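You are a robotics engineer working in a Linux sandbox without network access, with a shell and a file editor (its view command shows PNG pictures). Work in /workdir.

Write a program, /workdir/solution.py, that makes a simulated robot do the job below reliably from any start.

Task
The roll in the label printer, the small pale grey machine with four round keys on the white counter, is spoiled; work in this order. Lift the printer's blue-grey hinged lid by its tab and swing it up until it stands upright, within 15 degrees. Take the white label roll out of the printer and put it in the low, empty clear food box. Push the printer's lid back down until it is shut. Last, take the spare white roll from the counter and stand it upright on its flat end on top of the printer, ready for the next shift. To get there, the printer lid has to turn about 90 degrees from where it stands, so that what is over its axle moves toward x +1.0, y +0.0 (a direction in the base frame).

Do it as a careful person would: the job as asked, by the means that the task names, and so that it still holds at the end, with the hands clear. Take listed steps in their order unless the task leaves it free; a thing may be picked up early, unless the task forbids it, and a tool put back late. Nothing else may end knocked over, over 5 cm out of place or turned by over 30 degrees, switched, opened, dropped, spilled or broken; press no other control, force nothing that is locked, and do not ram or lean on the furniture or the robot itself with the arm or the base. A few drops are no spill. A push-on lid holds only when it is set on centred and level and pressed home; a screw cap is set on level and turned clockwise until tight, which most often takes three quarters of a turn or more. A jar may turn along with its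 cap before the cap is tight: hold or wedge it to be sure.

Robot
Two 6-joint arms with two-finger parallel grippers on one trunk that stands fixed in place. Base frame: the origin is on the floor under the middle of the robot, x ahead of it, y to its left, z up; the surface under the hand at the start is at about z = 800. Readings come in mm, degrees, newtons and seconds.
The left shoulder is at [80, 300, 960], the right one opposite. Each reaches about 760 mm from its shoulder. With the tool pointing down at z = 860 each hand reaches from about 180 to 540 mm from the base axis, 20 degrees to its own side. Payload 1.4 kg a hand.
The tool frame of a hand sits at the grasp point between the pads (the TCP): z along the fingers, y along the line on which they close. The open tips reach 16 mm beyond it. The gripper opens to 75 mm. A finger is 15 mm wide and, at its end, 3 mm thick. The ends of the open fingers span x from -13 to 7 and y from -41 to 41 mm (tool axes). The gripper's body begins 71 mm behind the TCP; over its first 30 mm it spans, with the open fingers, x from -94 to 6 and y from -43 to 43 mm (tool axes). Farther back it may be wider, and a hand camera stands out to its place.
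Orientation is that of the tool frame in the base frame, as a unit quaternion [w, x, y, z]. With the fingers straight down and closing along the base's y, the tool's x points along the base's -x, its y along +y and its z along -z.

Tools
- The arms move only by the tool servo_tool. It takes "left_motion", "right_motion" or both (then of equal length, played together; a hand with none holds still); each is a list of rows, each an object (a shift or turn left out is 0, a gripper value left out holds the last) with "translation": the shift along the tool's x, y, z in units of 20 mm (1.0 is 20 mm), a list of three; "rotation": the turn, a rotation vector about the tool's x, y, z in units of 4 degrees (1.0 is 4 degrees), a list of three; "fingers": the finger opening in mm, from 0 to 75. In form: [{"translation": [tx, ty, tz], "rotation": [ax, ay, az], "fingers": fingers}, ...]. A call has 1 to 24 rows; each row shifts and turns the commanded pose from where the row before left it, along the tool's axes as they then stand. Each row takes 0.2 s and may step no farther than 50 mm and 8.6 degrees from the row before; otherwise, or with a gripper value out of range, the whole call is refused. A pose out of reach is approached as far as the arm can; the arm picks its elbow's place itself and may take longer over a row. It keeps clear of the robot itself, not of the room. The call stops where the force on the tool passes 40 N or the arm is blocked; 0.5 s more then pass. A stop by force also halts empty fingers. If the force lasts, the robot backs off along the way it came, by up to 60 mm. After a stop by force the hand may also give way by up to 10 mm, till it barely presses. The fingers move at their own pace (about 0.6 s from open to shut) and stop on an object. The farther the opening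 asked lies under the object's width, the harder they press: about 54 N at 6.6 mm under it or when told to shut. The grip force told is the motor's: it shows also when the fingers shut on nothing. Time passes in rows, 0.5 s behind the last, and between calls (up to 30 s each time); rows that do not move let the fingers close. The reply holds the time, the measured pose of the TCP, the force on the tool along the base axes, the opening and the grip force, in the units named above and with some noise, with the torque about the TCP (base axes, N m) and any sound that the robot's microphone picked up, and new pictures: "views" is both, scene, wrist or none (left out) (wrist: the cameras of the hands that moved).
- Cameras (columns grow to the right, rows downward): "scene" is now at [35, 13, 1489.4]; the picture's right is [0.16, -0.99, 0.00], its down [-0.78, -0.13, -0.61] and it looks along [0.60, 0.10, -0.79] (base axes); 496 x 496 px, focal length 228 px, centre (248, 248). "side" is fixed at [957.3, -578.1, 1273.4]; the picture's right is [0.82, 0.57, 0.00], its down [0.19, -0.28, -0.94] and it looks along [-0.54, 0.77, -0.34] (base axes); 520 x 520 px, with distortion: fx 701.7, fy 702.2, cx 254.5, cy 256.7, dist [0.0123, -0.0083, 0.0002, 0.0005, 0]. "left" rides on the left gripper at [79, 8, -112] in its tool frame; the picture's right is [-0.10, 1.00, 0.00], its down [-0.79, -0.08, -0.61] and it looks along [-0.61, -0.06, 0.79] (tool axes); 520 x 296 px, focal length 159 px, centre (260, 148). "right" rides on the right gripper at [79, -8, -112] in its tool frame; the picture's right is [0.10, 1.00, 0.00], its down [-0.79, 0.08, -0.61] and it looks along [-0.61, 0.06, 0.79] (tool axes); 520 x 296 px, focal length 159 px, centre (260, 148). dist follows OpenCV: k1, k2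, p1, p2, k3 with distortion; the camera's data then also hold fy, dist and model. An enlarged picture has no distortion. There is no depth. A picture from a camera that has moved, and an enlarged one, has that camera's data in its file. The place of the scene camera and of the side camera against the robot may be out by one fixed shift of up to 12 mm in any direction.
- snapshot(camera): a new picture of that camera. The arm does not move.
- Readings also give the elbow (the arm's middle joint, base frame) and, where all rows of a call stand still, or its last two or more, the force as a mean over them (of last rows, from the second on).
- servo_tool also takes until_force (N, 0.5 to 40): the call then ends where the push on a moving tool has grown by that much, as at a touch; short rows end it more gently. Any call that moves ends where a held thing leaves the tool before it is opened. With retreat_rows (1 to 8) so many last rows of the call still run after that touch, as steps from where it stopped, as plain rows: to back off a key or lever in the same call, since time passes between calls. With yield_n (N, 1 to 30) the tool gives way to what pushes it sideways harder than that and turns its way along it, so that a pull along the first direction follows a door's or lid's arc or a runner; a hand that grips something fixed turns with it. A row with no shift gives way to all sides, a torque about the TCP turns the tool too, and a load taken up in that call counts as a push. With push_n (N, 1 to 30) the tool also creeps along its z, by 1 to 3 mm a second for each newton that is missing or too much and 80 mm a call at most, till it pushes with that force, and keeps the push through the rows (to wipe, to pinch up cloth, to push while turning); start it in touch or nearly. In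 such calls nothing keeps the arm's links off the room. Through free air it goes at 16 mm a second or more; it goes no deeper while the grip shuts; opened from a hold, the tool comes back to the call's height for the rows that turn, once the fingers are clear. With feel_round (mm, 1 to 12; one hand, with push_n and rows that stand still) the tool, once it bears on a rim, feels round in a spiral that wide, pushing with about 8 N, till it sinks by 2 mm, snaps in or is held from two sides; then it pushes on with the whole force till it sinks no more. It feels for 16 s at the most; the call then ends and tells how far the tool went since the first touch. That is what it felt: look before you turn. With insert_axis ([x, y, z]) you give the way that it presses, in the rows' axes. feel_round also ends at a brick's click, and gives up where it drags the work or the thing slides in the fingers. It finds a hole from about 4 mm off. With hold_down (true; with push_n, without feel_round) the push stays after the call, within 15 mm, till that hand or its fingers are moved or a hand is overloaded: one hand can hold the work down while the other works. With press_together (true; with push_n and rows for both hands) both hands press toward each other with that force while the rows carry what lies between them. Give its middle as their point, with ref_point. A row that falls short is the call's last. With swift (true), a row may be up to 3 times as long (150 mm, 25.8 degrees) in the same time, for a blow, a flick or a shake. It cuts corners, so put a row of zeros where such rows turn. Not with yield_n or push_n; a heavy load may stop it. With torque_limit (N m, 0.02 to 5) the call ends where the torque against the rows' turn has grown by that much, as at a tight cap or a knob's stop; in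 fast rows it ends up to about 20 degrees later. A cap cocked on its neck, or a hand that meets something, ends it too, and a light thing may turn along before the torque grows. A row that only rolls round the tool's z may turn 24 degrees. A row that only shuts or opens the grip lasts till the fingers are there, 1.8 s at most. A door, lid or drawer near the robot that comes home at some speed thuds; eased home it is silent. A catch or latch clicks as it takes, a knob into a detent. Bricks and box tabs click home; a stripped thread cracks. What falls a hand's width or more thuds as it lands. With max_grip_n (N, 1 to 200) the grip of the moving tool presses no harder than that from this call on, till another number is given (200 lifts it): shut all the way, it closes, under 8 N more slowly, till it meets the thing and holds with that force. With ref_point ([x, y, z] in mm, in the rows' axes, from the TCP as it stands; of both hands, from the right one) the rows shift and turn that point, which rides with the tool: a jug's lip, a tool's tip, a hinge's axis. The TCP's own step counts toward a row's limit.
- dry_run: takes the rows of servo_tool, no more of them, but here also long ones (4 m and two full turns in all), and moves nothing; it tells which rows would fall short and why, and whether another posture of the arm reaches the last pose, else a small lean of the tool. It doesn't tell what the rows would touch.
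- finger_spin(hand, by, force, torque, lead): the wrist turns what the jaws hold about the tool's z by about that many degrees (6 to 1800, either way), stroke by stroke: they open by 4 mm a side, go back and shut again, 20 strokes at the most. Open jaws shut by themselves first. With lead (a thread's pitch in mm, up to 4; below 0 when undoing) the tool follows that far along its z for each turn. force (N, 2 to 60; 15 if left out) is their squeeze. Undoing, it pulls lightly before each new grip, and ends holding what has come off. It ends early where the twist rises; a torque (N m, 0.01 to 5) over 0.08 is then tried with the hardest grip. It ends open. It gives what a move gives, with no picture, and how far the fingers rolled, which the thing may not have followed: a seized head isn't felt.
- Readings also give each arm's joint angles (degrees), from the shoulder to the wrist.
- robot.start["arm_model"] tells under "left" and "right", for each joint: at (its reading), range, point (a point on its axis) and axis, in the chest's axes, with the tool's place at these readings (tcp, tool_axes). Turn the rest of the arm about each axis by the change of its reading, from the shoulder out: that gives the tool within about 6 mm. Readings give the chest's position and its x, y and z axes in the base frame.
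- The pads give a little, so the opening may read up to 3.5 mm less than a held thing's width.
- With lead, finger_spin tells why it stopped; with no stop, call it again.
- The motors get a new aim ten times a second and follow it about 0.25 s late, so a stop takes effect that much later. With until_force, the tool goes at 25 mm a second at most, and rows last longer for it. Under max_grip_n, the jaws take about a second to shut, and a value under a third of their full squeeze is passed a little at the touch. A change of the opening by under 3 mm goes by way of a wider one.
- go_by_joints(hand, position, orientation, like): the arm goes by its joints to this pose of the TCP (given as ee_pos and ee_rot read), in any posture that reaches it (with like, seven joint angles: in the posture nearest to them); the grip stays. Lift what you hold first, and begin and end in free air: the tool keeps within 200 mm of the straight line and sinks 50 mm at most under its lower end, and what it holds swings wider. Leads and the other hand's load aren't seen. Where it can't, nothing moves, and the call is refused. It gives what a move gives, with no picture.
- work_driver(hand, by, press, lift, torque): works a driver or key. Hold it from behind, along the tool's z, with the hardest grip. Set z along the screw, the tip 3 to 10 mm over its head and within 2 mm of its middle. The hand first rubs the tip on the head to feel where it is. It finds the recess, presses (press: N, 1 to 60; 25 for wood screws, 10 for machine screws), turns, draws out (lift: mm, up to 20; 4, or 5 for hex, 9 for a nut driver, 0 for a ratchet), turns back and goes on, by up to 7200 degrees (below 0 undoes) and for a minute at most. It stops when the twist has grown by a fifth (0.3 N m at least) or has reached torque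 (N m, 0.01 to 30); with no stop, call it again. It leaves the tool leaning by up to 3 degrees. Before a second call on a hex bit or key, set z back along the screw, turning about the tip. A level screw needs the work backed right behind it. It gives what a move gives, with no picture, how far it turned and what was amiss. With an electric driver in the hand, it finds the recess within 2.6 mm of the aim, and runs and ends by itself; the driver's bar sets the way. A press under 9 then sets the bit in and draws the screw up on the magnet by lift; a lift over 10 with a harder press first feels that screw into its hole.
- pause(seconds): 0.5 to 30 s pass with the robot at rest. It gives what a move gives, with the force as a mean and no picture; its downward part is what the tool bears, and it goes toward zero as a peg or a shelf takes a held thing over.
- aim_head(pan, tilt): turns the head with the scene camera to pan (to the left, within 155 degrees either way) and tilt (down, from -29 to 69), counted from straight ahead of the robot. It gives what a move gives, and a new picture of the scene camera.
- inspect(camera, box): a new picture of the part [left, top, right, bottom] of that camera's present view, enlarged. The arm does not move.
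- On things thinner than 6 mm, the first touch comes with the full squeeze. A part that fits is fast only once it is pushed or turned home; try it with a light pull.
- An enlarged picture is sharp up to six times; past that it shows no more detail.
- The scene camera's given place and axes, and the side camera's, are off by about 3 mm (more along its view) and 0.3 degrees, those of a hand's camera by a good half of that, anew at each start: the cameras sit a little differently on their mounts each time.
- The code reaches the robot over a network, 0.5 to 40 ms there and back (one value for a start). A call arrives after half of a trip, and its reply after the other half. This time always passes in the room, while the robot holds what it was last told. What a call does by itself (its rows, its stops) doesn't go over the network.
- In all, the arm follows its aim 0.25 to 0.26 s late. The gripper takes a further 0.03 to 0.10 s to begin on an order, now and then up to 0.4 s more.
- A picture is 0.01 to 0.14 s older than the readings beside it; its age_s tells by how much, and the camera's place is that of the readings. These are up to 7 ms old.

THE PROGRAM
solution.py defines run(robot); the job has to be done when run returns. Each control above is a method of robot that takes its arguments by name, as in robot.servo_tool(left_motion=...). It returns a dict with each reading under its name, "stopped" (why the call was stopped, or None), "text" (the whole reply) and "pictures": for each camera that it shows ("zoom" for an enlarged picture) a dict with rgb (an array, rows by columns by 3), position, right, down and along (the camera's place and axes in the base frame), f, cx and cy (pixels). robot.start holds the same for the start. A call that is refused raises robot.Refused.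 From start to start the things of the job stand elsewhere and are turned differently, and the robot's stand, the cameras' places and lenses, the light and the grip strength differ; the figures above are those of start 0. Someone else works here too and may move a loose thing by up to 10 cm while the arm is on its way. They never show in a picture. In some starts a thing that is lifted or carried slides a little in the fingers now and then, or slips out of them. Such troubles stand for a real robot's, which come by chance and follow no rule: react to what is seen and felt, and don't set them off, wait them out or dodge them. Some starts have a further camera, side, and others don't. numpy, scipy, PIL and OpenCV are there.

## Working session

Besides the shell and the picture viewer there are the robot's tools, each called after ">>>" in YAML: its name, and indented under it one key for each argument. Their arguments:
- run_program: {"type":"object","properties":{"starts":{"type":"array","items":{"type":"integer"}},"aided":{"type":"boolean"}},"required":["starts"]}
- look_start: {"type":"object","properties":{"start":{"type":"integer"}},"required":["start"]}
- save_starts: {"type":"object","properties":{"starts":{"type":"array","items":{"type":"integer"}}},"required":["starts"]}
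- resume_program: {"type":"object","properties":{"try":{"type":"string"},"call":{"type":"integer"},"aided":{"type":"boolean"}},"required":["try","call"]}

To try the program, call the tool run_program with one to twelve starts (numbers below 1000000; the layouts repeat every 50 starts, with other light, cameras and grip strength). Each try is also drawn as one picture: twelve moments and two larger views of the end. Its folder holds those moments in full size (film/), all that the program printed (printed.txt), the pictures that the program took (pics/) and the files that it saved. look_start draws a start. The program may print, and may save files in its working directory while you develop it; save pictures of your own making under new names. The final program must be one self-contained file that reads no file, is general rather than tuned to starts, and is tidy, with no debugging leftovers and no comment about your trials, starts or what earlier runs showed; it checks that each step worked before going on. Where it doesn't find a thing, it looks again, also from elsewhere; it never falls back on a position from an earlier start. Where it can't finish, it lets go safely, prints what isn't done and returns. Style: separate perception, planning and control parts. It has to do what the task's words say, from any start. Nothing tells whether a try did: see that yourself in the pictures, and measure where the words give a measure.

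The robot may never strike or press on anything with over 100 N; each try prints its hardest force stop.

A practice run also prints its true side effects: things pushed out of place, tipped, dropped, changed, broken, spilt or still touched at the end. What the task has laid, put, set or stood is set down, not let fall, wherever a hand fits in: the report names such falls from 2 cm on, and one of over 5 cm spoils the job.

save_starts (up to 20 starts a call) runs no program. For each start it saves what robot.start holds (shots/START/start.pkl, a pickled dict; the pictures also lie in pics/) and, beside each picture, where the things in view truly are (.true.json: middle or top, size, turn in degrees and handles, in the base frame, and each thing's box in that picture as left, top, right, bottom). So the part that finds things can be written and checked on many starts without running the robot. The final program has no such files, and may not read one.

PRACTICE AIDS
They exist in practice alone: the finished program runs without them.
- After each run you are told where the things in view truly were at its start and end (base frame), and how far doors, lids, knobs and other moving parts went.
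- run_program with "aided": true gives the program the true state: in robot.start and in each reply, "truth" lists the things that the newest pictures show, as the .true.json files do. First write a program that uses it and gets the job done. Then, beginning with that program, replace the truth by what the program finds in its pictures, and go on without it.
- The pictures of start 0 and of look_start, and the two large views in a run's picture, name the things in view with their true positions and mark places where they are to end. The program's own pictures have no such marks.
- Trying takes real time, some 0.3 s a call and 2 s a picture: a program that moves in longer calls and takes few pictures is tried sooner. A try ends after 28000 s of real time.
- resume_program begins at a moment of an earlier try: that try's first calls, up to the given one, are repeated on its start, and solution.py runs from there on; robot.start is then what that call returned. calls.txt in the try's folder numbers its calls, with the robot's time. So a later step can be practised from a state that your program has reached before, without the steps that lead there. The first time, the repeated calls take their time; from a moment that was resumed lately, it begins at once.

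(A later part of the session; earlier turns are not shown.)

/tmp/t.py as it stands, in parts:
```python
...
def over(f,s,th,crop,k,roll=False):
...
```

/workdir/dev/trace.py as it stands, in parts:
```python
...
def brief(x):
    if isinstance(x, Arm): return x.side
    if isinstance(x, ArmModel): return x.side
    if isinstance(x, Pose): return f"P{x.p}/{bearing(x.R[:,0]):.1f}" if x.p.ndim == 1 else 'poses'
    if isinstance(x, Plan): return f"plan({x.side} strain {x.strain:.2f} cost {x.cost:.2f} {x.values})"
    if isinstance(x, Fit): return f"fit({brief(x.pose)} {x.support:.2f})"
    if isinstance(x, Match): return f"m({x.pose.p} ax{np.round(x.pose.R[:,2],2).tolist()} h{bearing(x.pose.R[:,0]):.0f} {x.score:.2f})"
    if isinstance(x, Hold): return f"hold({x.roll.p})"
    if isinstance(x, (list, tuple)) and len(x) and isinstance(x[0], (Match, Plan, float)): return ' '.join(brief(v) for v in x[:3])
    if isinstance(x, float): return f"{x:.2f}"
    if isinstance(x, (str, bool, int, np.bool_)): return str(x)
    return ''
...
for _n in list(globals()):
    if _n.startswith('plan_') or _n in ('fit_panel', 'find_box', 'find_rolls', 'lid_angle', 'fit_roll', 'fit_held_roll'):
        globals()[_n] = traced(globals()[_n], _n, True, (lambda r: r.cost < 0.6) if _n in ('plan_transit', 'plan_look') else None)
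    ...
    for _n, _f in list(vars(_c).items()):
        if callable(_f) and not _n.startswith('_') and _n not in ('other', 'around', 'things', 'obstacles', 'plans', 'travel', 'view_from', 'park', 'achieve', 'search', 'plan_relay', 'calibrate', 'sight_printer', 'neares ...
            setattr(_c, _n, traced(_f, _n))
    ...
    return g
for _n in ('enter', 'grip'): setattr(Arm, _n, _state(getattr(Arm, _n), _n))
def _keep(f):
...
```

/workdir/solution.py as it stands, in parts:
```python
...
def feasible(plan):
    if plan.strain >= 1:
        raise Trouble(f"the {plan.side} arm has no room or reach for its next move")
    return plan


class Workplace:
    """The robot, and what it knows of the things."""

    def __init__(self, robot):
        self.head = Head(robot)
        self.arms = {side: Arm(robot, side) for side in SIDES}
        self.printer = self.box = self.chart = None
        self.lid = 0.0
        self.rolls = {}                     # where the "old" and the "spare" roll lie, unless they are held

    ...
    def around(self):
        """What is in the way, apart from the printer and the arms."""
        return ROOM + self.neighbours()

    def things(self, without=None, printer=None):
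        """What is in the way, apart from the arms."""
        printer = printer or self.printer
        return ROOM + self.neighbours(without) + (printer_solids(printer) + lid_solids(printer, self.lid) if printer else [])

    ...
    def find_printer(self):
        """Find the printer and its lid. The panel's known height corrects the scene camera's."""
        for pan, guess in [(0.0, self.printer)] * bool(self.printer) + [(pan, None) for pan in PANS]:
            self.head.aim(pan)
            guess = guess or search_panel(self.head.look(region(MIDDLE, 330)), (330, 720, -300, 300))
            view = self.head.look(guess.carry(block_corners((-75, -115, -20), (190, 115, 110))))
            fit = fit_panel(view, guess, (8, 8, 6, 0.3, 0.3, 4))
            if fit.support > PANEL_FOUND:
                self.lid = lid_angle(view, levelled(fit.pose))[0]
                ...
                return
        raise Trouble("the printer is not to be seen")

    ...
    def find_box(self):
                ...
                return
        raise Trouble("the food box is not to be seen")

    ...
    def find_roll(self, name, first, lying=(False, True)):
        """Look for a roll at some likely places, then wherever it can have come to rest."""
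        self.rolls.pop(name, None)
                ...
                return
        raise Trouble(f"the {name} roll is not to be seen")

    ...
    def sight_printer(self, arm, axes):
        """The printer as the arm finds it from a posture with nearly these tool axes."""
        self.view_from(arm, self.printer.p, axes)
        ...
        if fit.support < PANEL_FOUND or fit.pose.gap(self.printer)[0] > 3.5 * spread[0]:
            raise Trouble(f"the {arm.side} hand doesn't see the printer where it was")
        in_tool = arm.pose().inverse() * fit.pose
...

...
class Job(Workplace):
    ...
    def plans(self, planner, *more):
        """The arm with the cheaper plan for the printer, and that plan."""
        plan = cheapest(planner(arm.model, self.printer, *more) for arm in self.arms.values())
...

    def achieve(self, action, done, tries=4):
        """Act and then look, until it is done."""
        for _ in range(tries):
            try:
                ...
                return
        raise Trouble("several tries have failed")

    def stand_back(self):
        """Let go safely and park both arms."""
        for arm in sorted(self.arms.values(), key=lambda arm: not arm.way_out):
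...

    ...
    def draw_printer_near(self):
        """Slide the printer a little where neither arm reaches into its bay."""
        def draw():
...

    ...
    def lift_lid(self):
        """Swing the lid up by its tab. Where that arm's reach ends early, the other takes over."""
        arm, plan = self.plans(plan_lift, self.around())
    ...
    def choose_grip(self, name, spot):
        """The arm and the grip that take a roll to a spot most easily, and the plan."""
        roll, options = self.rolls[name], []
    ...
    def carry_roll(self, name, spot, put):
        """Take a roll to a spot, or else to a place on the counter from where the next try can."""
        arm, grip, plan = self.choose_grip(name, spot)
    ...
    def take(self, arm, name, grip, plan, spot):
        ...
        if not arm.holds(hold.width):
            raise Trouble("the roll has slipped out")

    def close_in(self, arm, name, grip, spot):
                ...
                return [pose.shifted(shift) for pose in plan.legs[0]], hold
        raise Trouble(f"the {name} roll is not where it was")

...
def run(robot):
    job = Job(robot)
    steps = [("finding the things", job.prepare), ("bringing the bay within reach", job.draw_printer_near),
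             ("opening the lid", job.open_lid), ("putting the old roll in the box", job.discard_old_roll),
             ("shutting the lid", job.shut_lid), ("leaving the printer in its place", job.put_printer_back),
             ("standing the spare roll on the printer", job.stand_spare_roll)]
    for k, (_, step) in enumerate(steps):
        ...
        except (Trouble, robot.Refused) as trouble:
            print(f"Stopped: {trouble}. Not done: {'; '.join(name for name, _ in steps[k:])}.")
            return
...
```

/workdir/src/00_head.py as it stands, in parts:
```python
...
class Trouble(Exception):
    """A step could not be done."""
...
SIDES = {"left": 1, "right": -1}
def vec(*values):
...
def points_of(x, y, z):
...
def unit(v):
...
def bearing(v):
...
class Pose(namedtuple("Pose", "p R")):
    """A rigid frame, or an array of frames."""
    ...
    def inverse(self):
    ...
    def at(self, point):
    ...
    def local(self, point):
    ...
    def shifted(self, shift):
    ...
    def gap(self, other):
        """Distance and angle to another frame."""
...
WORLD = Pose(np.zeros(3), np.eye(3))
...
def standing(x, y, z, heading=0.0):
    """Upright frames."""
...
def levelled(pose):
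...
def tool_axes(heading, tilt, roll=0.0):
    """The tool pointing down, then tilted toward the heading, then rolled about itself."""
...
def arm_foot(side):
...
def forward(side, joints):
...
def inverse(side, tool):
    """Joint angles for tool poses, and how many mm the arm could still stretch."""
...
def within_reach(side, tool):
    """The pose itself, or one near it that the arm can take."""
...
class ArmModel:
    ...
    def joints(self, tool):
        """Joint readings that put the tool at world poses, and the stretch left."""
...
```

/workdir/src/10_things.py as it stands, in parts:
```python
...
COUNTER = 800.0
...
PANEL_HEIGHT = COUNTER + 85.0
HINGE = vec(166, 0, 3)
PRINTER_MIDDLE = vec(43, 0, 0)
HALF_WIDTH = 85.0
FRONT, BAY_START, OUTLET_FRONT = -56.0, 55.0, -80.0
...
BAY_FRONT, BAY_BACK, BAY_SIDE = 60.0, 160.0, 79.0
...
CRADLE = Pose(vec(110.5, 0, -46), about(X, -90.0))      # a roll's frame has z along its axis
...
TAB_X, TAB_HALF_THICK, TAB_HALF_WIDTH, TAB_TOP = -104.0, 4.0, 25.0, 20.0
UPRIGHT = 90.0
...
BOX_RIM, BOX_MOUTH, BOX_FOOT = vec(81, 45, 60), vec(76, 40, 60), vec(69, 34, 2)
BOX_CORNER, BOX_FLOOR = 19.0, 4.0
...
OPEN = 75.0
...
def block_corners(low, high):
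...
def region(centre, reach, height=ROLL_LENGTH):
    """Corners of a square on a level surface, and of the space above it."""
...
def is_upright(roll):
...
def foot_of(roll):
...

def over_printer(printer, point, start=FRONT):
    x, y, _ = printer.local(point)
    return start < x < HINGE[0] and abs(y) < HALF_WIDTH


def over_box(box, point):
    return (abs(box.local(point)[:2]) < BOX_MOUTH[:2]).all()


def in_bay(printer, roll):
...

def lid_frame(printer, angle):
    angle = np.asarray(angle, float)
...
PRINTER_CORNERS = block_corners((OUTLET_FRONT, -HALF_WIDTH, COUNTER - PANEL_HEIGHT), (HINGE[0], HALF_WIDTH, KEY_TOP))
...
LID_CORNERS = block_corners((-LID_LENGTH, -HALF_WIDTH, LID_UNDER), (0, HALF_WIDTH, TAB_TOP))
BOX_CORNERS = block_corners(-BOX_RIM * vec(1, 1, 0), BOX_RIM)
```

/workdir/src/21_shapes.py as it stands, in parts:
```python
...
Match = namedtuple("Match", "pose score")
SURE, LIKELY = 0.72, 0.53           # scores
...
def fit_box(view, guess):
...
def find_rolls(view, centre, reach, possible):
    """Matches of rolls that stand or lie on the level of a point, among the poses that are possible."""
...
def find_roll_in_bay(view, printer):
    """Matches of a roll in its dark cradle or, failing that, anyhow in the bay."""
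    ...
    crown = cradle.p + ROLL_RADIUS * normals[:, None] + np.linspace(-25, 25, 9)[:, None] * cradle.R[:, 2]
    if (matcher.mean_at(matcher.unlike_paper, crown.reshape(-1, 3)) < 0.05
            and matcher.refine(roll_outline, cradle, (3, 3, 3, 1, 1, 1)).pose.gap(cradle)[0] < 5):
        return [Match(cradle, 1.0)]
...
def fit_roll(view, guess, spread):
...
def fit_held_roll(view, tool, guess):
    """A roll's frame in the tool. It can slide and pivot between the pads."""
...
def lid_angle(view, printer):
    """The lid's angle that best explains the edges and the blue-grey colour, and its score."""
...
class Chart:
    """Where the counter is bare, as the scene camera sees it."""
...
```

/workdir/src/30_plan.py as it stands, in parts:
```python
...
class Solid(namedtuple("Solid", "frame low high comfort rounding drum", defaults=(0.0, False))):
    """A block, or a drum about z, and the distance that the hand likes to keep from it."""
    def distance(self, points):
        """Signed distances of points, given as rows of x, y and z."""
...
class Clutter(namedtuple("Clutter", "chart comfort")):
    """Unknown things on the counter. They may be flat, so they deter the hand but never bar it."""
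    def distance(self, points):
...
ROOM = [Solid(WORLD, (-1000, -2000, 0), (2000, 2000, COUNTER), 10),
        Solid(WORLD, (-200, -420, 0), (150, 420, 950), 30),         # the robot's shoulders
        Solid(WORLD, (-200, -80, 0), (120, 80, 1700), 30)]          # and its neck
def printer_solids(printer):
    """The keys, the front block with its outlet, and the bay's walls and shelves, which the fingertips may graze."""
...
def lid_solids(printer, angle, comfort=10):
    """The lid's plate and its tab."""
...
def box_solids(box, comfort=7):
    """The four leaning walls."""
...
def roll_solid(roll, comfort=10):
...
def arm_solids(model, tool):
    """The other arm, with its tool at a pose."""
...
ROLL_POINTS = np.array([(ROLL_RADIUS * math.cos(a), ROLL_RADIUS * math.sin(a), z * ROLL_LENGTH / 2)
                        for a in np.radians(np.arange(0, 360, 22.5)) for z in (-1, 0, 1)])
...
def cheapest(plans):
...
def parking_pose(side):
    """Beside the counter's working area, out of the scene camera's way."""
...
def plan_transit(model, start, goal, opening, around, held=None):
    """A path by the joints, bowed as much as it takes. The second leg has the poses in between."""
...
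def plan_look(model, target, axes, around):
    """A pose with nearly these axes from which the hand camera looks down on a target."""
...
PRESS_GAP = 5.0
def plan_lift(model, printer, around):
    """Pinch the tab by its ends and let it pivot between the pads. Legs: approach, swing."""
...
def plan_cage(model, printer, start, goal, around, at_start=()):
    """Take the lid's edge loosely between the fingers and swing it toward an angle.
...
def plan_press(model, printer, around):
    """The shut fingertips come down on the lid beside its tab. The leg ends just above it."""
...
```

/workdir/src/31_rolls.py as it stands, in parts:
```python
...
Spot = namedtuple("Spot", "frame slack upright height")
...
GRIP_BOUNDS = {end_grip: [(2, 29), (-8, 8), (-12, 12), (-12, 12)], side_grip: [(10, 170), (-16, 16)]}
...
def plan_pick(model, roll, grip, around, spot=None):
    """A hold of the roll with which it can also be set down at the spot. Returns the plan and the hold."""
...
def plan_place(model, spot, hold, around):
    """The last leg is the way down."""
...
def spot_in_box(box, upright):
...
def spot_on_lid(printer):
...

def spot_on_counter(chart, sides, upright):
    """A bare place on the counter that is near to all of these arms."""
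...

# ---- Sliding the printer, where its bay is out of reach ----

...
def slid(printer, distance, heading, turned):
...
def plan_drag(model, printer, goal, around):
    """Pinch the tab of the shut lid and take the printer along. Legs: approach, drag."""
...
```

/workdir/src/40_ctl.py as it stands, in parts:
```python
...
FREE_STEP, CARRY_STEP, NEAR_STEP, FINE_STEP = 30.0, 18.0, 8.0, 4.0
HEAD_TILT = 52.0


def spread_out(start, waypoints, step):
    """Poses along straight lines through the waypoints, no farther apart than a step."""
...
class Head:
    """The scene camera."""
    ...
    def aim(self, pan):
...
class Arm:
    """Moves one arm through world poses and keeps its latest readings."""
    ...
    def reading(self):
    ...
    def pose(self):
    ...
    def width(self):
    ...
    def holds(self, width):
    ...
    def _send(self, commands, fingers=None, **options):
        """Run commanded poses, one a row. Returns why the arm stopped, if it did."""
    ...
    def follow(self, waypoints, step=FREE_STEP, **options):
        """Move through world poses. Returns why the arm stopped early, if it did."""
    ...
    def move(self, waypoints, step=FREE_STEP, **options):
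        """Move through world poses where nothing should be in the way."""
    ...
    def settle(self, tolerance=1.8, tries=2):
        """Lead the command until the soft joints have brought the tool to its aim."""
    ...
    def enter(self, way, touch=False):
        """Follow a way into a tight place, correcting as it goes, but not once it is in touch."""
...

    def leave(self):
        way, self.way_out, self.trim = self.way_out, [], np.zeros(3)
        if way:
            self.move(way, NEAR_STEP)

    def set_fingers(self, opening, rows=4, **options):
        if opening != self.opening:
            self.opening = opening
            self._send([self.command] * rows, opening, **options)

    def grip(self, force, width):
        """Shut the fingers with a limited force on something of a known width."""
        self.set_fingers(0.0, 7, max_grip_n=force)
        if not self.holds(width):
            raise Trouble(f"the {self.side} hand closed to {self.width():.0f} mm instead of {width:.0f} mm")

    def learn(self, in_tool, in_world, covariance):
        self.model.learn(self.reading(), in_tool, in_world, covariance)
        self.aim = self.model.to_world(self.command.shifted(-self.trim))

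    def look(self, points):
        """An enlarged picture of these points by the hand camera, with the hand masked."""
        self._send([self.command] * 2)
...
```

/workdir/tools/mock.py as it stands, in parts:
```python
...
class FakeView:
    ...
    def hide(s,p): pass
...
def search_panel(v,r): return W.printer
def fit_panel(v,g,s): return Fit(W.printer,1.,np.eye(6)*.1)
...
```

```bash
cd /workdir; python3 - <<'E'
p='src/21_shapes.py'; s=open(p).read()
s=s.replace("crown.reshape(-1, 3)) < 0.05","crown.reshape(-1, 3)) < 0.22").replace("pose.gap(cradle)[0] < 5):","pose.gap(cradle)[0] < 6):")
open(p,'w').write(s)

p='src/10_things.py'; s=open(p).read()
s=s.replace('''def over_printer(printer, point, start=FRONT):
    x, y, _ = printer.local(point)
    return start < x < HINGE[0] and abs(y) < HALF_WIDTH


def over_box(box, point):
    return (abs(box.local(point)[:2]) < BOX_MOUTH[:2]).all()
''','''def over_printer(printer, points, start=FRONT, end=HINGE[0]):
    x, y, _ = np.moveaxis(printer.local(points), -1, 0)
    return (start < x) & (x < end) & (abs(y) < HALF_WIDTH)


def over_box(box, points):
    return (abs(box.local(points)[..., :2]) < BOX_MOUTH[:2]).all(-1)
''')
s=s.replace('''def lid_frame(''','''def same_place(first, second, axis):
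    """Whether a thing has neither moved nor turned the given axis of its own."""
    return np.linalg.norm((first.p - second.p)[:2]) < 8 and abs(first.R[:, axis] @ second.R[:, axis]) > 0.99


def lid_frame(''')
open(p,'w').write(s)

p='src/40_ctl.py'; s=open(p).read()
s=s.replace('''    def leave(self):
        way, self.way_out, self.trim = self.way_out, [], np.zeros(3)
        if way:
            self.move(way, NEAR_STEP)
''','''    def leave(self):
        way, self.way_out, self.trim = self.way_out, self.way_out[-1:], np.zeros(3)
        if way:
            self.move(way, NEAR_STEP)
        self.way_out = []

    def haul(self, waypoints):
        """Take a load through poses, then lead each joint by as much as it lags, up to a limit."""
        self.move(waypoints, FINE_STEP)
        goal, lead = self.model.joints(self.aim)[0], np.zeros(6)
        for _ in range(4):
            if self.pose().gap(waypoints[-1])[0] < 5:
                break
            lead = np.clip(lead + 0.8 * (goal - inverse(self.side, self.reading())[0]), -MOST_LEAD, MOST_LEAD)
            if self._send(spread_out(self.command, [within_reach(self.side, forward(self.side, goal + lead))], FINE_STEP)):
                break

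    def relax(self):
        """Stop pushing against whatever the hand touches."""
        self.trim = np.zeros(3)
        self.move([self.pose()], FINE_STEP)
''')
s=s.replace('''HEAD_TILT = 52.0
''','''MOST_LEAD = vec(4, 4, 4, 15, 6, 4)
HEAD_TILT = 52.0
''')
open(p,'w').write(s)

p='src/31_rolls.py'; s=open(p).read()
old=s[s.index('def spot_on_counter'):s.index('# ---- Sliding')]
s=s.replace(old,'''def spot_on_counter(chart, things, sides, near, upright):
    """A bare place on the counter, within easy reach of all of these arms and not far from a point."""
    points = points_of(chart.x, chart.y, COUNTER + 45).reshape(-1, 3)
    room = np.min([chart.room.ravel()] + [solid.distance(points.T) for solid in things], 0)
    far = np.max([np.linalg.norm((points - arm_foot(side))[:, :2], axis=1) for side in sides], 0)
    costs = np.maximum(abs(far - 380), 50) + 8 * np.maximum(65 - room, 0) + 0.15 * np.linalg.norm(points - near, axis=1)
    return Spot(standing(*points[np.argmin(costs), :2], COUNTER), (8, 8), upright, 65)


''')
open(p,'w').write(s)
E
cat > src/50_job.py <<'E'
# ======================================================================================
# The workplace: getting about and looking
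# ======================================================================================

MIDDLE = vec(510, 0, COUNTER)
TILES = [(MIDDLE + y * Y, 180) for y in (0, 320, -320)]             # centre and reach of each
PANEL_FOUND = 0.6
PANS = (0.0, 25.0, -25.0)
CALIBRATION_TURNS = ((0, 30, 0), (-30, 15, 35), (25, 45, -35))      # heading, tilt and roll of the tool


def feasible(plan):
    if plan.strain >= 1:
        raise Trouble(f"the {plan.side} arm has no room or reach for its next move")
    return plan


class Workplace:
    """The robot, and what it knows of the things."""

    def __init__(self, robot):
        self.head = Head(robot)
        self.arms = {side: Arm(robot, side) for side in SIDES}
        self.printer = self.box = self.chart = None
        self.lid = 0.0
        self.rolls = {}                     # where the "old" and the "spare" roll lie, unless they are held

    def other(self, arm):
        return next(other for other in self.arms.values() if other is not arm)

    def nearest_first(self, *points):
        return sorted(self.arms.values(), key=lambda arm: max(np.linalg.norm(p - arm_foot(arm.side)) for p in points))

    def loose_things(self, without=None):
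        return (box_solids(self.box) if self.box else []) + [
            roll_solid(roll) for name, roll in self.rolls.items() if name != without and not in_bay(self.printer, roll)]

    def neighbours(self, without=None):
        return self.loose_things(without) + ([Clutter(self.chart, 25)] if self.chart else [])

    def around(self):
        """What is in the way, apart from the printer and the arms."""
        return ROOM + self.neighbours()

    def things(self, without=None, printer=None):
        """What is in the way, apart from the arms."""
        printer = printer or self.printer
        return ROOM + self.neighbours(without) + (printer_solids(printer) + lid_solids(printer, self.lid) if printer else [])

    def obstacles(self, arm):
        return self.things() + arm_solids(self.other(arm).model, self.other(arm).aim)

    # ---- Getting about ----

    def travel(self, arm, goal):
        held = arm.hold.roll if arm.hold else None
        plan = plan_transit(arm.model, arm.aim, goal, arm.width(), self.obstacles(arm), held)
        arm.trim = np.zeros(3)
        if plan.strain >= 1 and arm.aim.p[2] < PANEL_HEIGHT + 100:
            arm.move([arm.aim.shifted(50 * Z)], NEAR_STEP)
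            plan = plan_transit(arm.model, arm.aim, goal, arm.width(), self.obstacles(arm), held)
        arm.move(feasible(plan).legs[1] + [goal], CARRY_STEP if held else FREE_STEP)

    def park(self, arm):
        arm.leave()
        if arm.aim.gap(parking_pose(arm.side))[0] > 40:
            self.travel(arm, parking_pose(arm.side))

    def view_from(self, arm, target, axes):
        self.travel(arm, feasible(plan_look(arm.model, target, axes, self.obstacles(arm))).legs[0][0])

    # ---- Searching, mostly with the head ----

    def fit_printer(self, guess):
        view = self.head.look(guess.carry(block_corners((-75, -115, -20), (190, 115, 110))))
        return view, fit_panel(view, guess, (8, 8, 6, 0.3, 0.3, 4))

    def search_printer(self):
        return self.fit_printer(search_panel(self.head.look(region(MIDDLE, 330)), (330, 720, -300, 300)))

    def find_printer(self):
        """Find the printer and its lid. The panel's known height corrects the scene camera's."""
        for pan, guess in [(0.0, self.printer)] * bool(self.printer) + [(pan, None) for pan in PANS]:
            self.head.aim(pan)
            view, fit = self.fit_printer(guess) if guess else self.search_printer()
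            if fit.support > PANEL_FOUND:
                self.lid = lid_angle(view, levelled(fit.pose))[0]
                rise = (PANEL_HEIGHT - fit.pose.p[2]) * Z
                self.head.correction, self.printer = self.head.correction.shifted(rise), levelled(fit.pose).shifted(rise)
                return
        raise Trouble("the printer is not to be seen")

    def confirm_printer(self):
        """A last look before touching it. The arm may hide the printer, but it must not show elsewhere."""
        self.head.aim(0.0)
        fit = self.fit_printer(self.printer)[1]
        if fit.support < PANEL_FOUND / 2:
            fit = self.search_printer()[1]
        if fit.support > PANEL_FOUND and not same_place(fit.pose, self.printer, 0):
            raise Trouble("the printer is not where it was")

    def look_for(self, see, places, with_hands):
        """The best match that see(view, centre, reach) makes in ever more views of the places."""
        def by_head(pan, centre, reach):
            self.head.aim(pan)
            return self.head.look(region(centre, reach + 35))

        def by_hand(tilt, centre, reach):
            arm = self.nearest_first(centre)[0]
            self.view_from(arm, centre + reach / 2 * Z, tool_axes(bearing(centre - arm_foot(arm.side)), tilt))
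            view = arm.look(region(centre, reach + 35))
            self.park(arm)
            return view

        best = Match(None, 0.0)
        for look, angle in [(by_head, pan) for pan in PANS] + [(by_hand, 10.0)] * with_hands:
            for centre, reach in places:
                best = max([best] + see(look(angle, centre, reach), centre, reach), key=lambda match: match.score)
                if best.score > SURE:
                    break
            if best.score > LIKELY:
                return best.pose
        return None

    def in_the_open(self, eye, points, clearance):
        """Which points are clear of the printer and not hidden behind it."""
        body = Solid(self.printer, (FRONT, -HALF_WIDTH, -100), (HINGE[0], HALF_WIDTH, -5), 0)
        rays = points[:, :, None] + np.arange(0, 240, 10) * unit(eye - points)[:, :, None]
        plate = lid_solids(self.printer, self.lid)[0]
        return ((body.distance(points.T) > clearance) & (body.distance(rays).min(-1) > -10)
                & (plate.distance(rays).min(-1) > 4))

    def find_box(self):
        def see(view, centre, reach):
            return find_box(view, centre, reach, lambda boxes: self.in_the_open(view.camera.p, boxes.p + 50 * Z, 36))

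        places = ([(self.box.p, 110)] if self.box else []) + [TILES[1], TILES[0], TILES[2]]
        box = self.look_for(see, places, with_hands=not any(arm.hold for arm in self.arms.values()))
        if box is None:
            raise Trouble("the food box is not to be seen")
        self.box = standing(*box.p[:2], COUNTER, bearing(box.R[:, 0]))

    def may_be(self, name, eye, rolls):
        """Which of these poses the roll may have: borne by something, in sight, and not the other roll."""
        top = over_printer(self.printer, rolls.p, end=BAY_FRONT if self.lid > 10 else HINGE[0])
        possible = np.where(rolls.p[:, 2] > PANEL_HEIGHT, top, self.in_the_open(eye, rolls.p, 20))
        if name == "spare":
            return possible & ~over_box(self.box, rolls.p)
        near_spare = np.linalg.norm(rolls.p - self.rolls["spare"].p, axis=1)
        return possible & (over_box(self.box, rolls.p) | (near_spare > np.where(abs(rolls.R[:, 2, 2]) > 0.9, 115, 48)))

    def find_roll(self, name, first):
        """Look for a roll at some likely places, then wherever it can have come to rest."""
        def see(view, centre, reach):
            if in_bay(self.printer, Pose(centre, WORLD.R)):
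                return find_roll_in_bay(view, self.printer)
            return find_rolls(view, centre, reach, lambda rolls: self.may_be(name, view.camera.p, rolls))

        self.rolls.pop(name, None)
        inside = [(self.printer.at(CRADLE.p), 60), (self.box.p + BOX_FLOOR * Z, 70)] if name == "old" else []
        roll = self.look_for(see, first + inside + TILES + [(self.printer.at(PRINTER_MIDDLE) + 3 * Z, 130)], True)
        if roll is None:
            raise Trouble(f"the {name} roll is not to be seen")
        self.rolls[name] = roll

    def draw_chart(self):
        known = [self.printer.carry(PRINTER_CORNERS), lid_frame(self.printer, self.lid).carry(LID_CORNERS),
                 self.box.carry(BOX_CORNERS)] + [roll.carry(1.1 * ROLL_POINTS) for roll in self.rolls.values()]
        self.head.aim(0.0)
        self.chart = Chart(self.head.look(region(MIDDLE, 450)), known)

    # ---- Looking with a hand, which tells where things are relative to that hand ----

    def sight_printer(self, arm, axes):
        """The printer as the arm finds it from a posture with nearly these tool axes."""
        self.view_from(arm, self.printer.p, axes)
        spread = [(14, 14, 10, 3, 3, 3), (7, 7, 6, 2, 2, 2), (5, 5, 4, 1, 1, 1)][min(len(arm.model.sightings), 2)]
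        fit = fit_panel(arm.look(self.printer.carry(block_corners((-85, -115, 0), (85, 115, 0)))), self.printer, spread)
        if fit.support < PANEL_FOUND or fit.pose.gap(self.printer)[0] > 3.5 * spread[0]:
            raise Trouble(f"the {arm.side} hand doesn't see the printer where it was")
        in_tool = arm.pose().inverse() * fit.pose
        arm.learn(in_tool, self.printer, fit.covariance)
        return levelled(arm.pose() * in_tool)

    def calibrate(self, arm):
        arm.model.sightings.clear()
        heading, sign = bearing(self.printer.p - arm_foot(arm.side)), SIDES[arm.side]
        for turned, tilt, roll in CALIBRATION_TURNS:
            self.sight_printer(arm, tool_axes(heading + sign * turned, tilt, sign * roll))
        self.park(arm)

    def sight_roll(self, arm, roll):
        """The roll as the arm finds it, or None."""
        match = fit_roll(arm.look(region(foot_of(roll), 70)), roll, (6, 6, 2, 0, 0, 3))
        return match.pose if match.score > LIKELY else None

    def sight_box(self, arm):
        """The box as the arm finds it past the roll that it holds, or None."""
        match = fit_box(self.look_past_roll(arm, region(self.box.p, 110)), self.box)
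        return standing(*match.pose.p[:2], COUNTER, bearing(match.pose.R[:, 0])) if match.score > LIKELY else None

    def look_past_roll(self, arm, points=np.zeros((0, 3))):
        """See how the held roll lies in the fingers. Returns a view of some points with that roll masked."""
        view = arm.look(np.concatenate([points, (arm.pose() * arm.hold.roll).carry(1.6 * ROLL_POINTS)]))
        match = fit_held_roll(view, arm.pose(), arm.hold.roll)
        if match.score > LIKELY:
            arm.hold = arm.hold._replace(roll=match.pose)
        view.hide((arm.pose() * arm.hold.roll).carry(1.15 * ROLL_POINTS))
        return view


# ======================================================================================
# The job
# ======================================================================================

TAB_GRIP, DRAG_GRIP, ROLL_GRIP = 12.0, 45.0, 40.0       # newtons
STAYS_UP, SHUT = 84.0, 2.5                              # angles of the lid
EASY, HARD = 0.55, 0.85                                 # strains of plans
NEAR_HOME, IN_PLACE = 25.0, 45.0                        # how far the printer may be from where it stood


class Job(Workplace):
    def __init__(self, robot):
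        super().__init__(robot)
        self.home = None                    # where the printer stood at first
        self.last_place = None              # where the roll in work last rested

    def plans(self, planner, *more):
        """The arm with the cheaper plan for the printer, and that plan."""
        plan = cheapest(planner(arm.model, self.printer, *more) for arm in self.arms.values())
        return self.arms[plan.side], plan

    def achieve(self, action, done, tries=4):
        """Act and then look, until it is done."""
        for _ in range(tries):
            try:
                action()
            except Trouble as trouble:
                print(f"Looking again: {trouble}.")
            self.stand_back()
            if done():
                return
        raise Trouble("several tries have failed")

    def stand_back(self):
        """Let go safely and park both arms."""
        for arm in sorted(self.arms.values(), key=lambda arm: not (arm.hold or arm.way_out)):
            try:
                self.free(arm)
            except Trouble as trouble:
                print(f"Backing off: {trouble}.")
                self.free(arm)

    def free(self, arm):
        if arm.hold and arm.holds(arm.hold.width):
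            arm.leave()
            self.put_aside(arm)
        arm.hold = None
        if arm.opening == 0:
            arm.relax()
            arm.set_fingers(OPEN)
        self.park(arm)
        arm.set_fingers(OPEN)

    def let_go(self):
        """The last resort: lower a held roll until it touches something, open the hand and raise it."""
        for arm in self.arms.values():
            if arm.hold:
                arm.follow([arm.aim.shifted((COUNTER - foot_of(arm.aim * arm.hold.roll)[2]) * Z)], FINE_STEP, until_force=8)
            if arm.opening == 0:
                arm.set_fingers(OPEN)
            if arm.aim.p[2] < PANEL_HEIGHT + 100:
                arm.follow([arm.aim.shifted(100 * Z)], NEAR_STEP)

    def prepare(self):
        """Survey the counter and calibrate the arms."""
        def calibrate():
            self.home = None
            for arm in self.arms.values():
                self.calibrate(arm)
            self.home = self.printer

        def printer_stayed():
            self.find_printer()
            return self.home is not None and self.home.gap(self.printer)[0] < 3

        for arm in self.arms.values():
            arm.move([arm.aim.shifted(110 * Z)])
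        self.stand_back()
        self.find_printer()
        self.find_box()
        self.find_roll("spare", [TILES[2]])
        self.draw_chart()
        self.achieve(calibrate, printer_stayed)

    # ---- The printer's place ----

    def bay_strain(self):
        around = self.around() + printer_solids(self.printer) + lid_solids(self.printer, UPRIGHT)
        return min(plan_pick(arm.model, self.printer * CRADLE, end_grip, around)[0].strain for arm in self.arms.values())

    def draw_printer_near(self):
        """Slide the printer a little where neither arm reaches into its bay."""
        def draw():
            self.drag_printer(slid(self.printer, *self.plans(plan_slide, self.neighbours())[1].values[:3]))

        def is_near():
            self.find_printer()
            return self.bay_strain() < HARD

        if self.bay_strain() > EASY:
            self.achieve(draw, is_near)

    def put_printer_back(self):
        def is_home():
            self.find_printer()
            return self.displacement() < IN_PLACE

        try:
            if self.displacement() > NEAR_HOME:
                self.achieve(lambda: self.drag_printer(self.home), is_home, tries=3)
        except Trouble:
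            print(f"The printer stays {self.displacement():.0f} mm from where it stood.")
        if self.lid > SHUT:
            self.shut_lid()

    def displacement(self):
        return np.linalg.norm(self.printer.at(PRINTER_MIDDLE) - self.home.at(PRINTER_MIDDLE))

    def drag_printer(self, goal):
        arm, plan = self.plans(plan_drag, goal, self.around())
        printer = self.sight_printer(arm, plan.legs[1][0].R)
        approach, drag = feasible(plan_drag(arm.model, printer, goal, self.around())).legs
        self.pinch_tab(arm, approach + drag[:1], DRAG_GRIP)
        arm.haul(drag[1:])
        arm.relax()
        self.printer = goal.shifted((arm.aim.p - drag[-1].p) * vec(1, 1, 0))
        self.release_tab(arm)

    # ---- The lid ----

    def pinch_tab(self, arm, way, force):
        self.travel(arm, way[0])
        self.confirm_printer()
        arm.enter(way)
        arm.grip(force, 2 * TAB_HALF_WIDTH)
        arm.way_out = []

    def release_tab(self, arm):
        arm.way_out = [arm.aim.shifted(50 * unit(Z - 0.6 * arm.aim.R[:, 2]))]
        arm.set_fingers(OPEN)
        arm.leave()

    def open_lid(self):
        def stands():
            self.find_printer()
            return self.lid >= STAYS_UP

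        self.achieve(lambda: self.lift_lid() if self.lid < 45 else self.swing_lid(UPRIGHT + 2), stands)

    def lift_lid(self):
        """Swing the lid up by its tab. Where that arm's reach ends early, the other takes over."""
        arm, plan = self.plans(plan_lift, self.around())
        helper, helper_sees = self.other(arm), None
        if plan.values[3] < UPRIGHT - 3:
            relay = self.plan_relay(helper, self.printer, plan)
            if relay.strain < HARD:
                helper_sees = self.sight_printer(helper, relay.legs[1][0].R)
                self.park(helper)
        plan = feasible(plan_lift(arm.model, self.sight_printer(arm, plan.legs[1][0].R), self.around()))
        relay = helper_sees and self.plan_relay(helper, helper_sees, plan)
        approach, swing = plan.legs
        self.pinch_tab(arm, approach + swing[:1], TAB_GRIP)
        arm.trim = np.zeros(3)
        arm.move(swing[1:], NEAR_STEP)
        arm.settle()
        self.lid = plan.values[3] - 2
        if relay and relay.strain < 1:
            self.enter_cage(helper, relay)
            self.release_tab(arm)
            self.park(arm)
            self.swing_cage(helper, relay, UPRIGHT)
        else:
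            self.release_tab(arm)

    def plan_relay(self, helper, printer, lift):
        lifter = arm_solids(self.other(helper).model, lift.legs[1][-1])
        return plan_cage(helper.model, printer, lift.values[3] - 2, UPRIGHT, self.around(), lifter)

    def enter_cage(self, arm, plan):
        arm.set_fingers(plan.values[0])
        self.travel(arm, plan.legs[0][0])
        self.confirm_printer()
        arm.settle()
        arm.enter(plan.legs[0])

    def swing_cage(self, arm, plan, goal):
        arm.move(plan.legs[1][1:], NEAR_STEP)
        arm.settle(tries=1)
        arm.way_out, self.lid = plan.legs[2][-2::-1], goal
        arm.leave()

    def swing_lid(self, goal):
        arm, plan = self.plans(plan_cage, self.lid, goal, self.around())
        printer = self.sight_printer(arm, plan.legs[1][0].R)
        plan = feasible(plan_cage(arm.model, printer, self.lid, goal, self.around()))
        self.enter_cage(arm, plan)
        self.swing_cage(arm, plan, goal)

    def shut_lid(self):
        def shut():
            if self.lid > 15:
                self.swing_lid(5.0)
            self.press_lid()

        def is_shut():
            self.find_printer()
            return self.lid <= SHUT

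        self.achieve(shut, is_shut)

    def press_lid(self):
        arm = self.nearest_first(self.printer.at(HINGE))[0]
        way = feasible(plan_press(arm.model, self.printer, self.around())).legs[0]
        self.park(self.other(arm))
        arm.set_fingers(1.0)
        self.travel(arm, way[0])
        self.confirm_printer()
        arm.enter(way + [way[-1].shifted(-(PRESS_GAP + 10) * Z)], touch=True)
        arm.leave()

    # ---- The rolls ----

    def choose_grip(self, name, spot):
        """The arm and the grip that take a roll to a spot most easily, and the plan."""
        roll, options = self.rolls[name], []
        seated = same_place(roll, self.printer * CRADLE, 2) and in_bay(self.printer, roll)
        grips = [end_grip] * (not is_upright(roll) and not spot.upright) + [side_grip] * (not seated)
        for arm in self.nearest_first(roll.p, spot.frame.p):
            for grip in grips:
                options.append((arm, grip, plan_pick(arm.model, roll, grip, self.things(name), spot)[0]))
                if options[-1][2].strain < EASY:
                    return options[-1]
        return min(options, key=lambda option: option[2].cost)

    def free_spot(self, sides, roll):
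        things = self.loose_things() + printer_solids(self.printer)
        return spot_on_counter(self.chart, things, sides, roll.p, is_upright(roll))

    def carry_roll(self, name, spot, put):
        """Take a roll to a spot, or else to a place on the counter from where the next try can."""
        arm, grip, plan = self.choose_grip(name, spot)
        if plan.strain >= HARD:
            self.draw_chart()
            spot, put = self.free_spot(SIDES, self.rolls[name]), self.put_aside
            arm, grip, plan = self.choose_grip(name, spot)
        approach = self.approach_bay if in_bay(self.printer, self.rolls[name]) else self.approach_roll
        way, hold = approach(arm, name, grip, feasible(plan), spot)
        arm.enter(way)
        arm.grip(ROLL_GRIP, hold.width)
        arm.hold, self.last_place = hold, foot_of(self.rolls.pop(name))
        arm.leave()
        put(arm)

    def approach_bay(self, arm, name, grip, plan, spot):
        """Bring the hand over the roll in the printer. Returns the way down and the hold."""
        printer = self.sight_printer(arm, plan.legs[0][-1].R)
        roll = printer * self.printer.inverse() * self.rolls[name]
        plan, hold = plan_pick(arm.model, roll, grip, self.things(name, printer), spot)
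        self.travel(arm, feasible(plan).legs[0][0])
        self.confirm_printer()
        return plan.legs[0], hold

    def approach_roll(self, arm, name, grip, plan, _):
        """Bring the hand over a loose roll and see that it is still there. Returns the way down and the hold."""
        roll, way = self.rolls[name], plan.legs[0]
        self.travel(arm, way[0])
        seen = self.sight_roll(arm, roll)
        if seen is None:
            self.park(arm)
            self.find_roll(name, [(foot_of(roll), 110)])
            if not same_place(self.rolls[name], roll, 2):
                raise Trouble(f"the {name} roll is not where it was")
            self.travel(arm, way[0])
        shift = ((seen or roll).p - roll.p) * vec(1, 1, 0)
        return [pose.shifted(shift) for pose in way], grip(*plan.values[:len(GRIP_BOUNDS[grip])])

    def way_down(self, arm, spot):
        if not arm.holds(arm.hold.width):
            raise Trouble("the roll has slipped out")
        return feasible(plan_place(arm.model, spot, arm.hold, self.things())).legs[1]

    def set_down(self, arm, spot):
        way = self.way_down(arm, spot)
        self.travel(arm, way[0])
        self.last_place = foot_of(way[-1] * arm.hold.roll)
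        arm.enter(way[:-1] + [way[-1].shifted(-3 * Z)], touch=True)
        arm.set_fingers(arm.hold.width + 14)
        arm.hold = None
        arm.leave()

    def put_aside(self, arm):
        """Set the held roll on the counter, if possible where both arms reach it."""
        shared, own = (self.free_spot(sides, arm.aim * arm.hold.roll) for sides in (SIDES, [arm.side]))
        self.set_down(arm, shared if plan_place(arm.model, shared, arm.hold, self.things()).strain < 1 else own)

    def put_in_box(self, arm, upright):
        for _ in range(3):
            box = self.box
            self.travel(arm, self.way_down(arm, spot_in_box(box, upright))[0])
            seen = self.sight_box(arm)
            if seen is None:
                self.park(arm)
                self.find_box()
            if seen or same_place(self.box, box, 0):
                self.box = seen or self.box
                return self.set_down(arm, spot_in_box(self.box, upright))
        raise Trouble("the box does not stay in its place")

    def put_on_lid(self, arm):
        self.travel(arm, self.way_down(arm, spot_on_lid(self.printer))[0])
        self.look_past_roll(arm)
        self.confirm_printer()
        self.set_down(arm, spot_on_lid(self.printer))

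    def find_again(self, name):
        self.find_printer()
        self.find_box()
        self.find_roll(name, [(self.last_place, 70)])
        self.last_place = foot_of(self.rolls[name])
        return self.rolls[name]

    def discard_old_roll(self):
        def carry():
            upright = is_upright(self.rolls["old"])
            self.carry_roll("old", spot_in_box(self.box, upright), lambda arm: self.put_in_box(arm, upright))

        def is_in_box():
            roll = self.find_again("old")
            return over_box(self.box, roll.p)

        self.last_place = self.printer.at(CRADLE.p)
        self.find_again("old")
        self.achieve(carry, is_in_box, tries=6)

    def stand_spare_roll(self):
        def stands_on_lid():
            roll = self.find_again("spare")
            return is_upright(roll) and over_printer(self.printer, roll.p, start=BAY_START + 10)

        self.last_place = foot_of(self.rolls["spare"])
        self.find_again("spare")
        self.achieve(lambda: self.carry_roll("spare", spot_on_lid(self.printer), self.put_on_lid), stands_on_lid, tries=6)


def run(robot):
    job = Job(robot)
    steps = [("finding the things", job.prepare), ("bringing the bay within reach", job.draw_printer_near),
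             ("opening the lid", job.open_lid), ("putting the old roll in the box", job.discard_old_roll),
             ("shutting the lid", job.shut_lid), ("leaving the printer in its place", job.put_printer_back),
             ("standing the spare roll on the printer", job.stand_spare_roll)]
    for k, (_, step) in enumerate(steps):
        try:
            step()
        except (Trouble, robot.Refused) as trouble:
            print(f"Stopped: {trouble}. Not done: {'; '.join(name for name, _ in steps[k:])}.")
            job.let_go()
            return
    print("Done.")
E
python3 - <<'E'
p='/workdir/dev/trace.py'; s=open(p).read()
s=s.replace("'fit_roll', 'fit_held_roll')","'fit_roll', 'fit_held_roll', 'fit_box', 'find_roll_in_bay')")
s=s.replace("'views', 'can_rest', 'see_roll', 'see_box',","'look_for', 'may_be', 'in_the_open', 'loose_things', 'free', 'fit_printer', 'free_spot', 'find_again', 'sight_roll', 'sight_box',")
s=s.replace("return ' '.join(brief(v) for v in x[:3])","return ' '.join(brief(v) for v in (sorted(x, key=lambda m: -m.score) if isinstance(x[0], Match) else x)[:3])")
s=s.replace("for _n in ('enter', 'grip')","for _n in ('enter', 'grip', 'haul')")
open(p,'w').write(s)
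E
./b.sh dev/trace.py; cat tools/mock.py
```

```text
# kinematic mock: python3 tools/mock.py PART layouts... [drop]
exec(open('/workdir/tools/util.py').read()); src()
import time,io,contextlib
os.chdir('/tmp')
W=type('W',(),{})()
class FakeView:
    def __init__(s): s.camera=WORLD
    def hide(s,p): pass
class Robot:
    class Refused(Exception): pass
    def __init__(s,lay):
        s.start=start(lay); s.cmd={}; s.w={'left':75.,'right':75.}; s.t=0
        for side in SIDES:
            w,x,y,z=s.start[side+'_ee_rot']; s.cmd[side]=Pose(vec(*s.start[side+'_ee_pos']),Rotation.from_quat([x,y,z,w]).as_matrix())
    def reply(s,stopped=None):
        r=dict(stopped=stopped,text='',time_s=s.t)
        for side in SIDES:
            q=Rotation.from_matrix(s.cmd[side].R).as_quat(); r[side+'_ee_pos']=list(s.cmd[side].p); r[side+'_ee_rot']=[q[3],*q[:3]]; r[side+'_grip_width']=s.w[side]; r[side+'_wrist_force']=[0,0,0]
        return r
    def servo_tool(s,**k):
        for side in SIDES:
            rows=k.get(side+'_motion')
            if not rows: continue
            assert 1<=len(rows)<=24
            s.t+=0.2*len(rows)+.55; a=W.job.arms[side]
            for r in rows:
                t,ro=vec(*r['translation'])*20,vec(*r['rotation'])*4
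                assert np.linalg.norm(t)<50 and np.linalg.norm(ro)<8.6
                s.cmd[side]=s.cmd[side]*Pose(t,turn(ro)); tool=a.model.to_world(s.cmd[side])
                if 'fingers' in r:
                    f=r['fingers']
                    if f==0 and s.w[side]>60:
                        near=[n for n,p in W.rolls.items() if np.linalg.norm(p.p-tool.p)<36]
                        if near: W.held=(side,near[0],tool.inverse()*W.rolls[near[0]]); s.w[side]=58. if abs(W.held[2].R[1,2])>.7 else 54.; W.grips+=1; W.since=0
                        elif np.linalg.norm(lid_frame(W.printer,W.lid).at(TAB_PINCH)-tool.p)<15: s.w[side]=50.; W.tab=(side,tool.inverse()*W.printer,k.get('max_grip_n'))
                        else: s.w[side]=0.
                    elif f>0:
                        s.w[side]=f
                        if W.held and W.held[0]==side: W.held=None
                        if W.tab and W.tab[0]==side: W.tab=None
                if W.held and W.held[0]==side:
                    W.rolls[W.held[1]]=tool*W.held[2]; W.since+=1
                    if W.drop and W.held[1]==W.drop[0] and W.since>14:
                        W.rolls[W.drop[0]]=W.drop[1]; W.drop=W.held=None; s.w[side]=0.; return s.reply('the held thing left the tool')
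                if W.tab and W.tab[0]==side:
                    if W.tab[2]>20:
                        P=levelled(tool*W.tab[1]); P=standing(*P.p[:2],885,bearing(P.R[:,0])); W.printer=P
                        if in_bay(P,W.rolls['old']) or True:
                            if W.rolls['old'].p[2]>835 and W.rolls['old'].p[2]<845: W.rolls['old']=P*CRADLE
                    else:
                        x,_,z=W.printer.local(tool.at(TAB_IN_TOOL))-HINGE; W.lid=np.degrees(np.arctan2(z,-x)-np.arctan2(TAB_PINCH[2],-TAB_PINCH[0]))
        return s.reply()
Head.aim=lambda s,pan:None
Head.look=lambda s,p:FakeView()
Arm.look=lambda s,p:FakeView()
def search_panel(v,r): return W.printer
def fit_panel(v,g,s): return Fit(W.printer,1.,np.eye(6)*.1)
def lid_angle(v,p): return float(W.lid),2.
def find_box(v,c,r): return [Match(W.box,.8)] if (abs(W.box.p-c)[:2]<r).all() else []
def find_rolls(v,c,r,level,lying): return [Match(p,.8) for n,p in W.rolls.items() if (abs(p.p-c)[:2]<r).all() and abs(foot_of(p)[2]-level)<9 and is_upright(p)!=lying]
def fit_roll(v,g,s): return Match(g,.8 if W.rolls['old'].gap(g)[0]<8 else .1)
def fit_held_roll(v,t,g): return Match(g,.8)
ArmModel.learn=lambda s,*a:s.sightings.append(0)
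_C=Chart
class Chart(_C):
    def __init__(s,view,known):
        s.x,s.y=np.meshgrid(s.ORIGIN[0]+s.CELL*np.arange(170),s.ORIGIN[1]+s.CELL*np.arange(320)); eye=vec(35,0,1489)
        def paint(L):
            im=np.zeros(s.x.shape,np.uint8)
            for c in L:
                g=eye+(c-eye)*((800-eye[2])/(c[:,2:]-eye[2])); cv2.fillConvexPoly(im,cv2.convexHull(((g[:,:2]-s.ORIGIN)/4).astype(np.int32)),1)
            return im>0
        st=vec(*W.T['rubber stamp']['centre'][:2],800)
        cl=paint([st+block_corners((-16,-31,0),(16,31,25)),st+block_corners((-13,-13,0),(13,13,78)),st+block_corners((-72,-195,0),(135,-85,16)),st+block_corners((-245,-650,0),(78,-325,4))]); cov=paint(known); counter=s.x>st[0]-270
        s.clear=4*cv2.distanceTransform(np.uint8(~cl|cov),cv2.DIST_L2,5); s.room=4*cv2.distanceTransform(np.uint8(~cl&counter&~cov),cv2.DIST_L2,5)
_sc=Job.swing_cage
def sc(s,arm,plan,goal): _sc(s,arm,plan,goal); W.lid=goal if goal>20 else 0.
Job.swing_cage=sc
_i=Job.__init__
def ini(s,r): _i(s,r); W.job=s
Job.__init__=ini
NOTES=[]
def noted(f,n):
    def g(*a,**k):
        r=f(*a,**k); p=r if isinstance(r,Plan) else r[0]
        if n!='transit' and n!='look' or p.strain>.75: NOTES.append(f'{n}:{p.side[0]}{p.strain:.1f}'.replace('0.','.'))
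        return r
    return g
for n in list(globals()):
    if n.startswith('plan_'): globals()[n]=noted(globals()[n],n[5:])
part=int(sys.argv[1]); mode=sys.argv[3] if len(sys.argv)>3 else ''
lays=eval(sys.argv[2])
for lay in list(lays)[part::2]:
    T=W.T=truth(lay); W.printer=true_P(lay); W.lid=0.; b=T['sample box']; W.box=standing(*b['centre'][:2],800,b['yaw']); W.held=W.tab=W.drop=None; W.grips=0
    W.rolls={'old':W.printer*CRADLE,'spare':resting_rolls(*T['label roll']['centre'][:2],800)}; rng=np.random.default_rng(lay)
    if mode:
        for _ in range(999):
            c=(W.rolls['spare'].p if mode=='spare' else (W.printer.at(CRADLE.p)+W.box.p)/2)+rng.normal(size=3)*60
            if c[0]>T['rubber stamp']['centre'][0]-245 and all(s.distance(vec(*c[:2],830)[:,None])[0]>35 for s in printer_solids(W.printer)+box_solids(W.box)) and not over_box(W.box,c) and not over_printer(W.printer,c): break
        W.drop=(mode,resting_rolls(*c[:2],800,rng.uniform(0,180) if rng.random()<.8 else None))
    NOTES.clear(); t=time.time(); r=Robot(lay); out=io.StringIO()
    with contextlib.redirect_stdout(out): run(r)
    txt=out.getvalue().strip().replace('\n',' | ')[:400]
    print(lay,txt,'grips',W.grips,'cpu %.0f robot %.0f'%(time.time()-t,r.t),'moved %.0f'%W.job.displacement(),' '.join(x for x in NOTES if txt!='Done.' or not x[-2:] in ('.0','.1','.2','.3') or '1.' in x),flush=True)
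```

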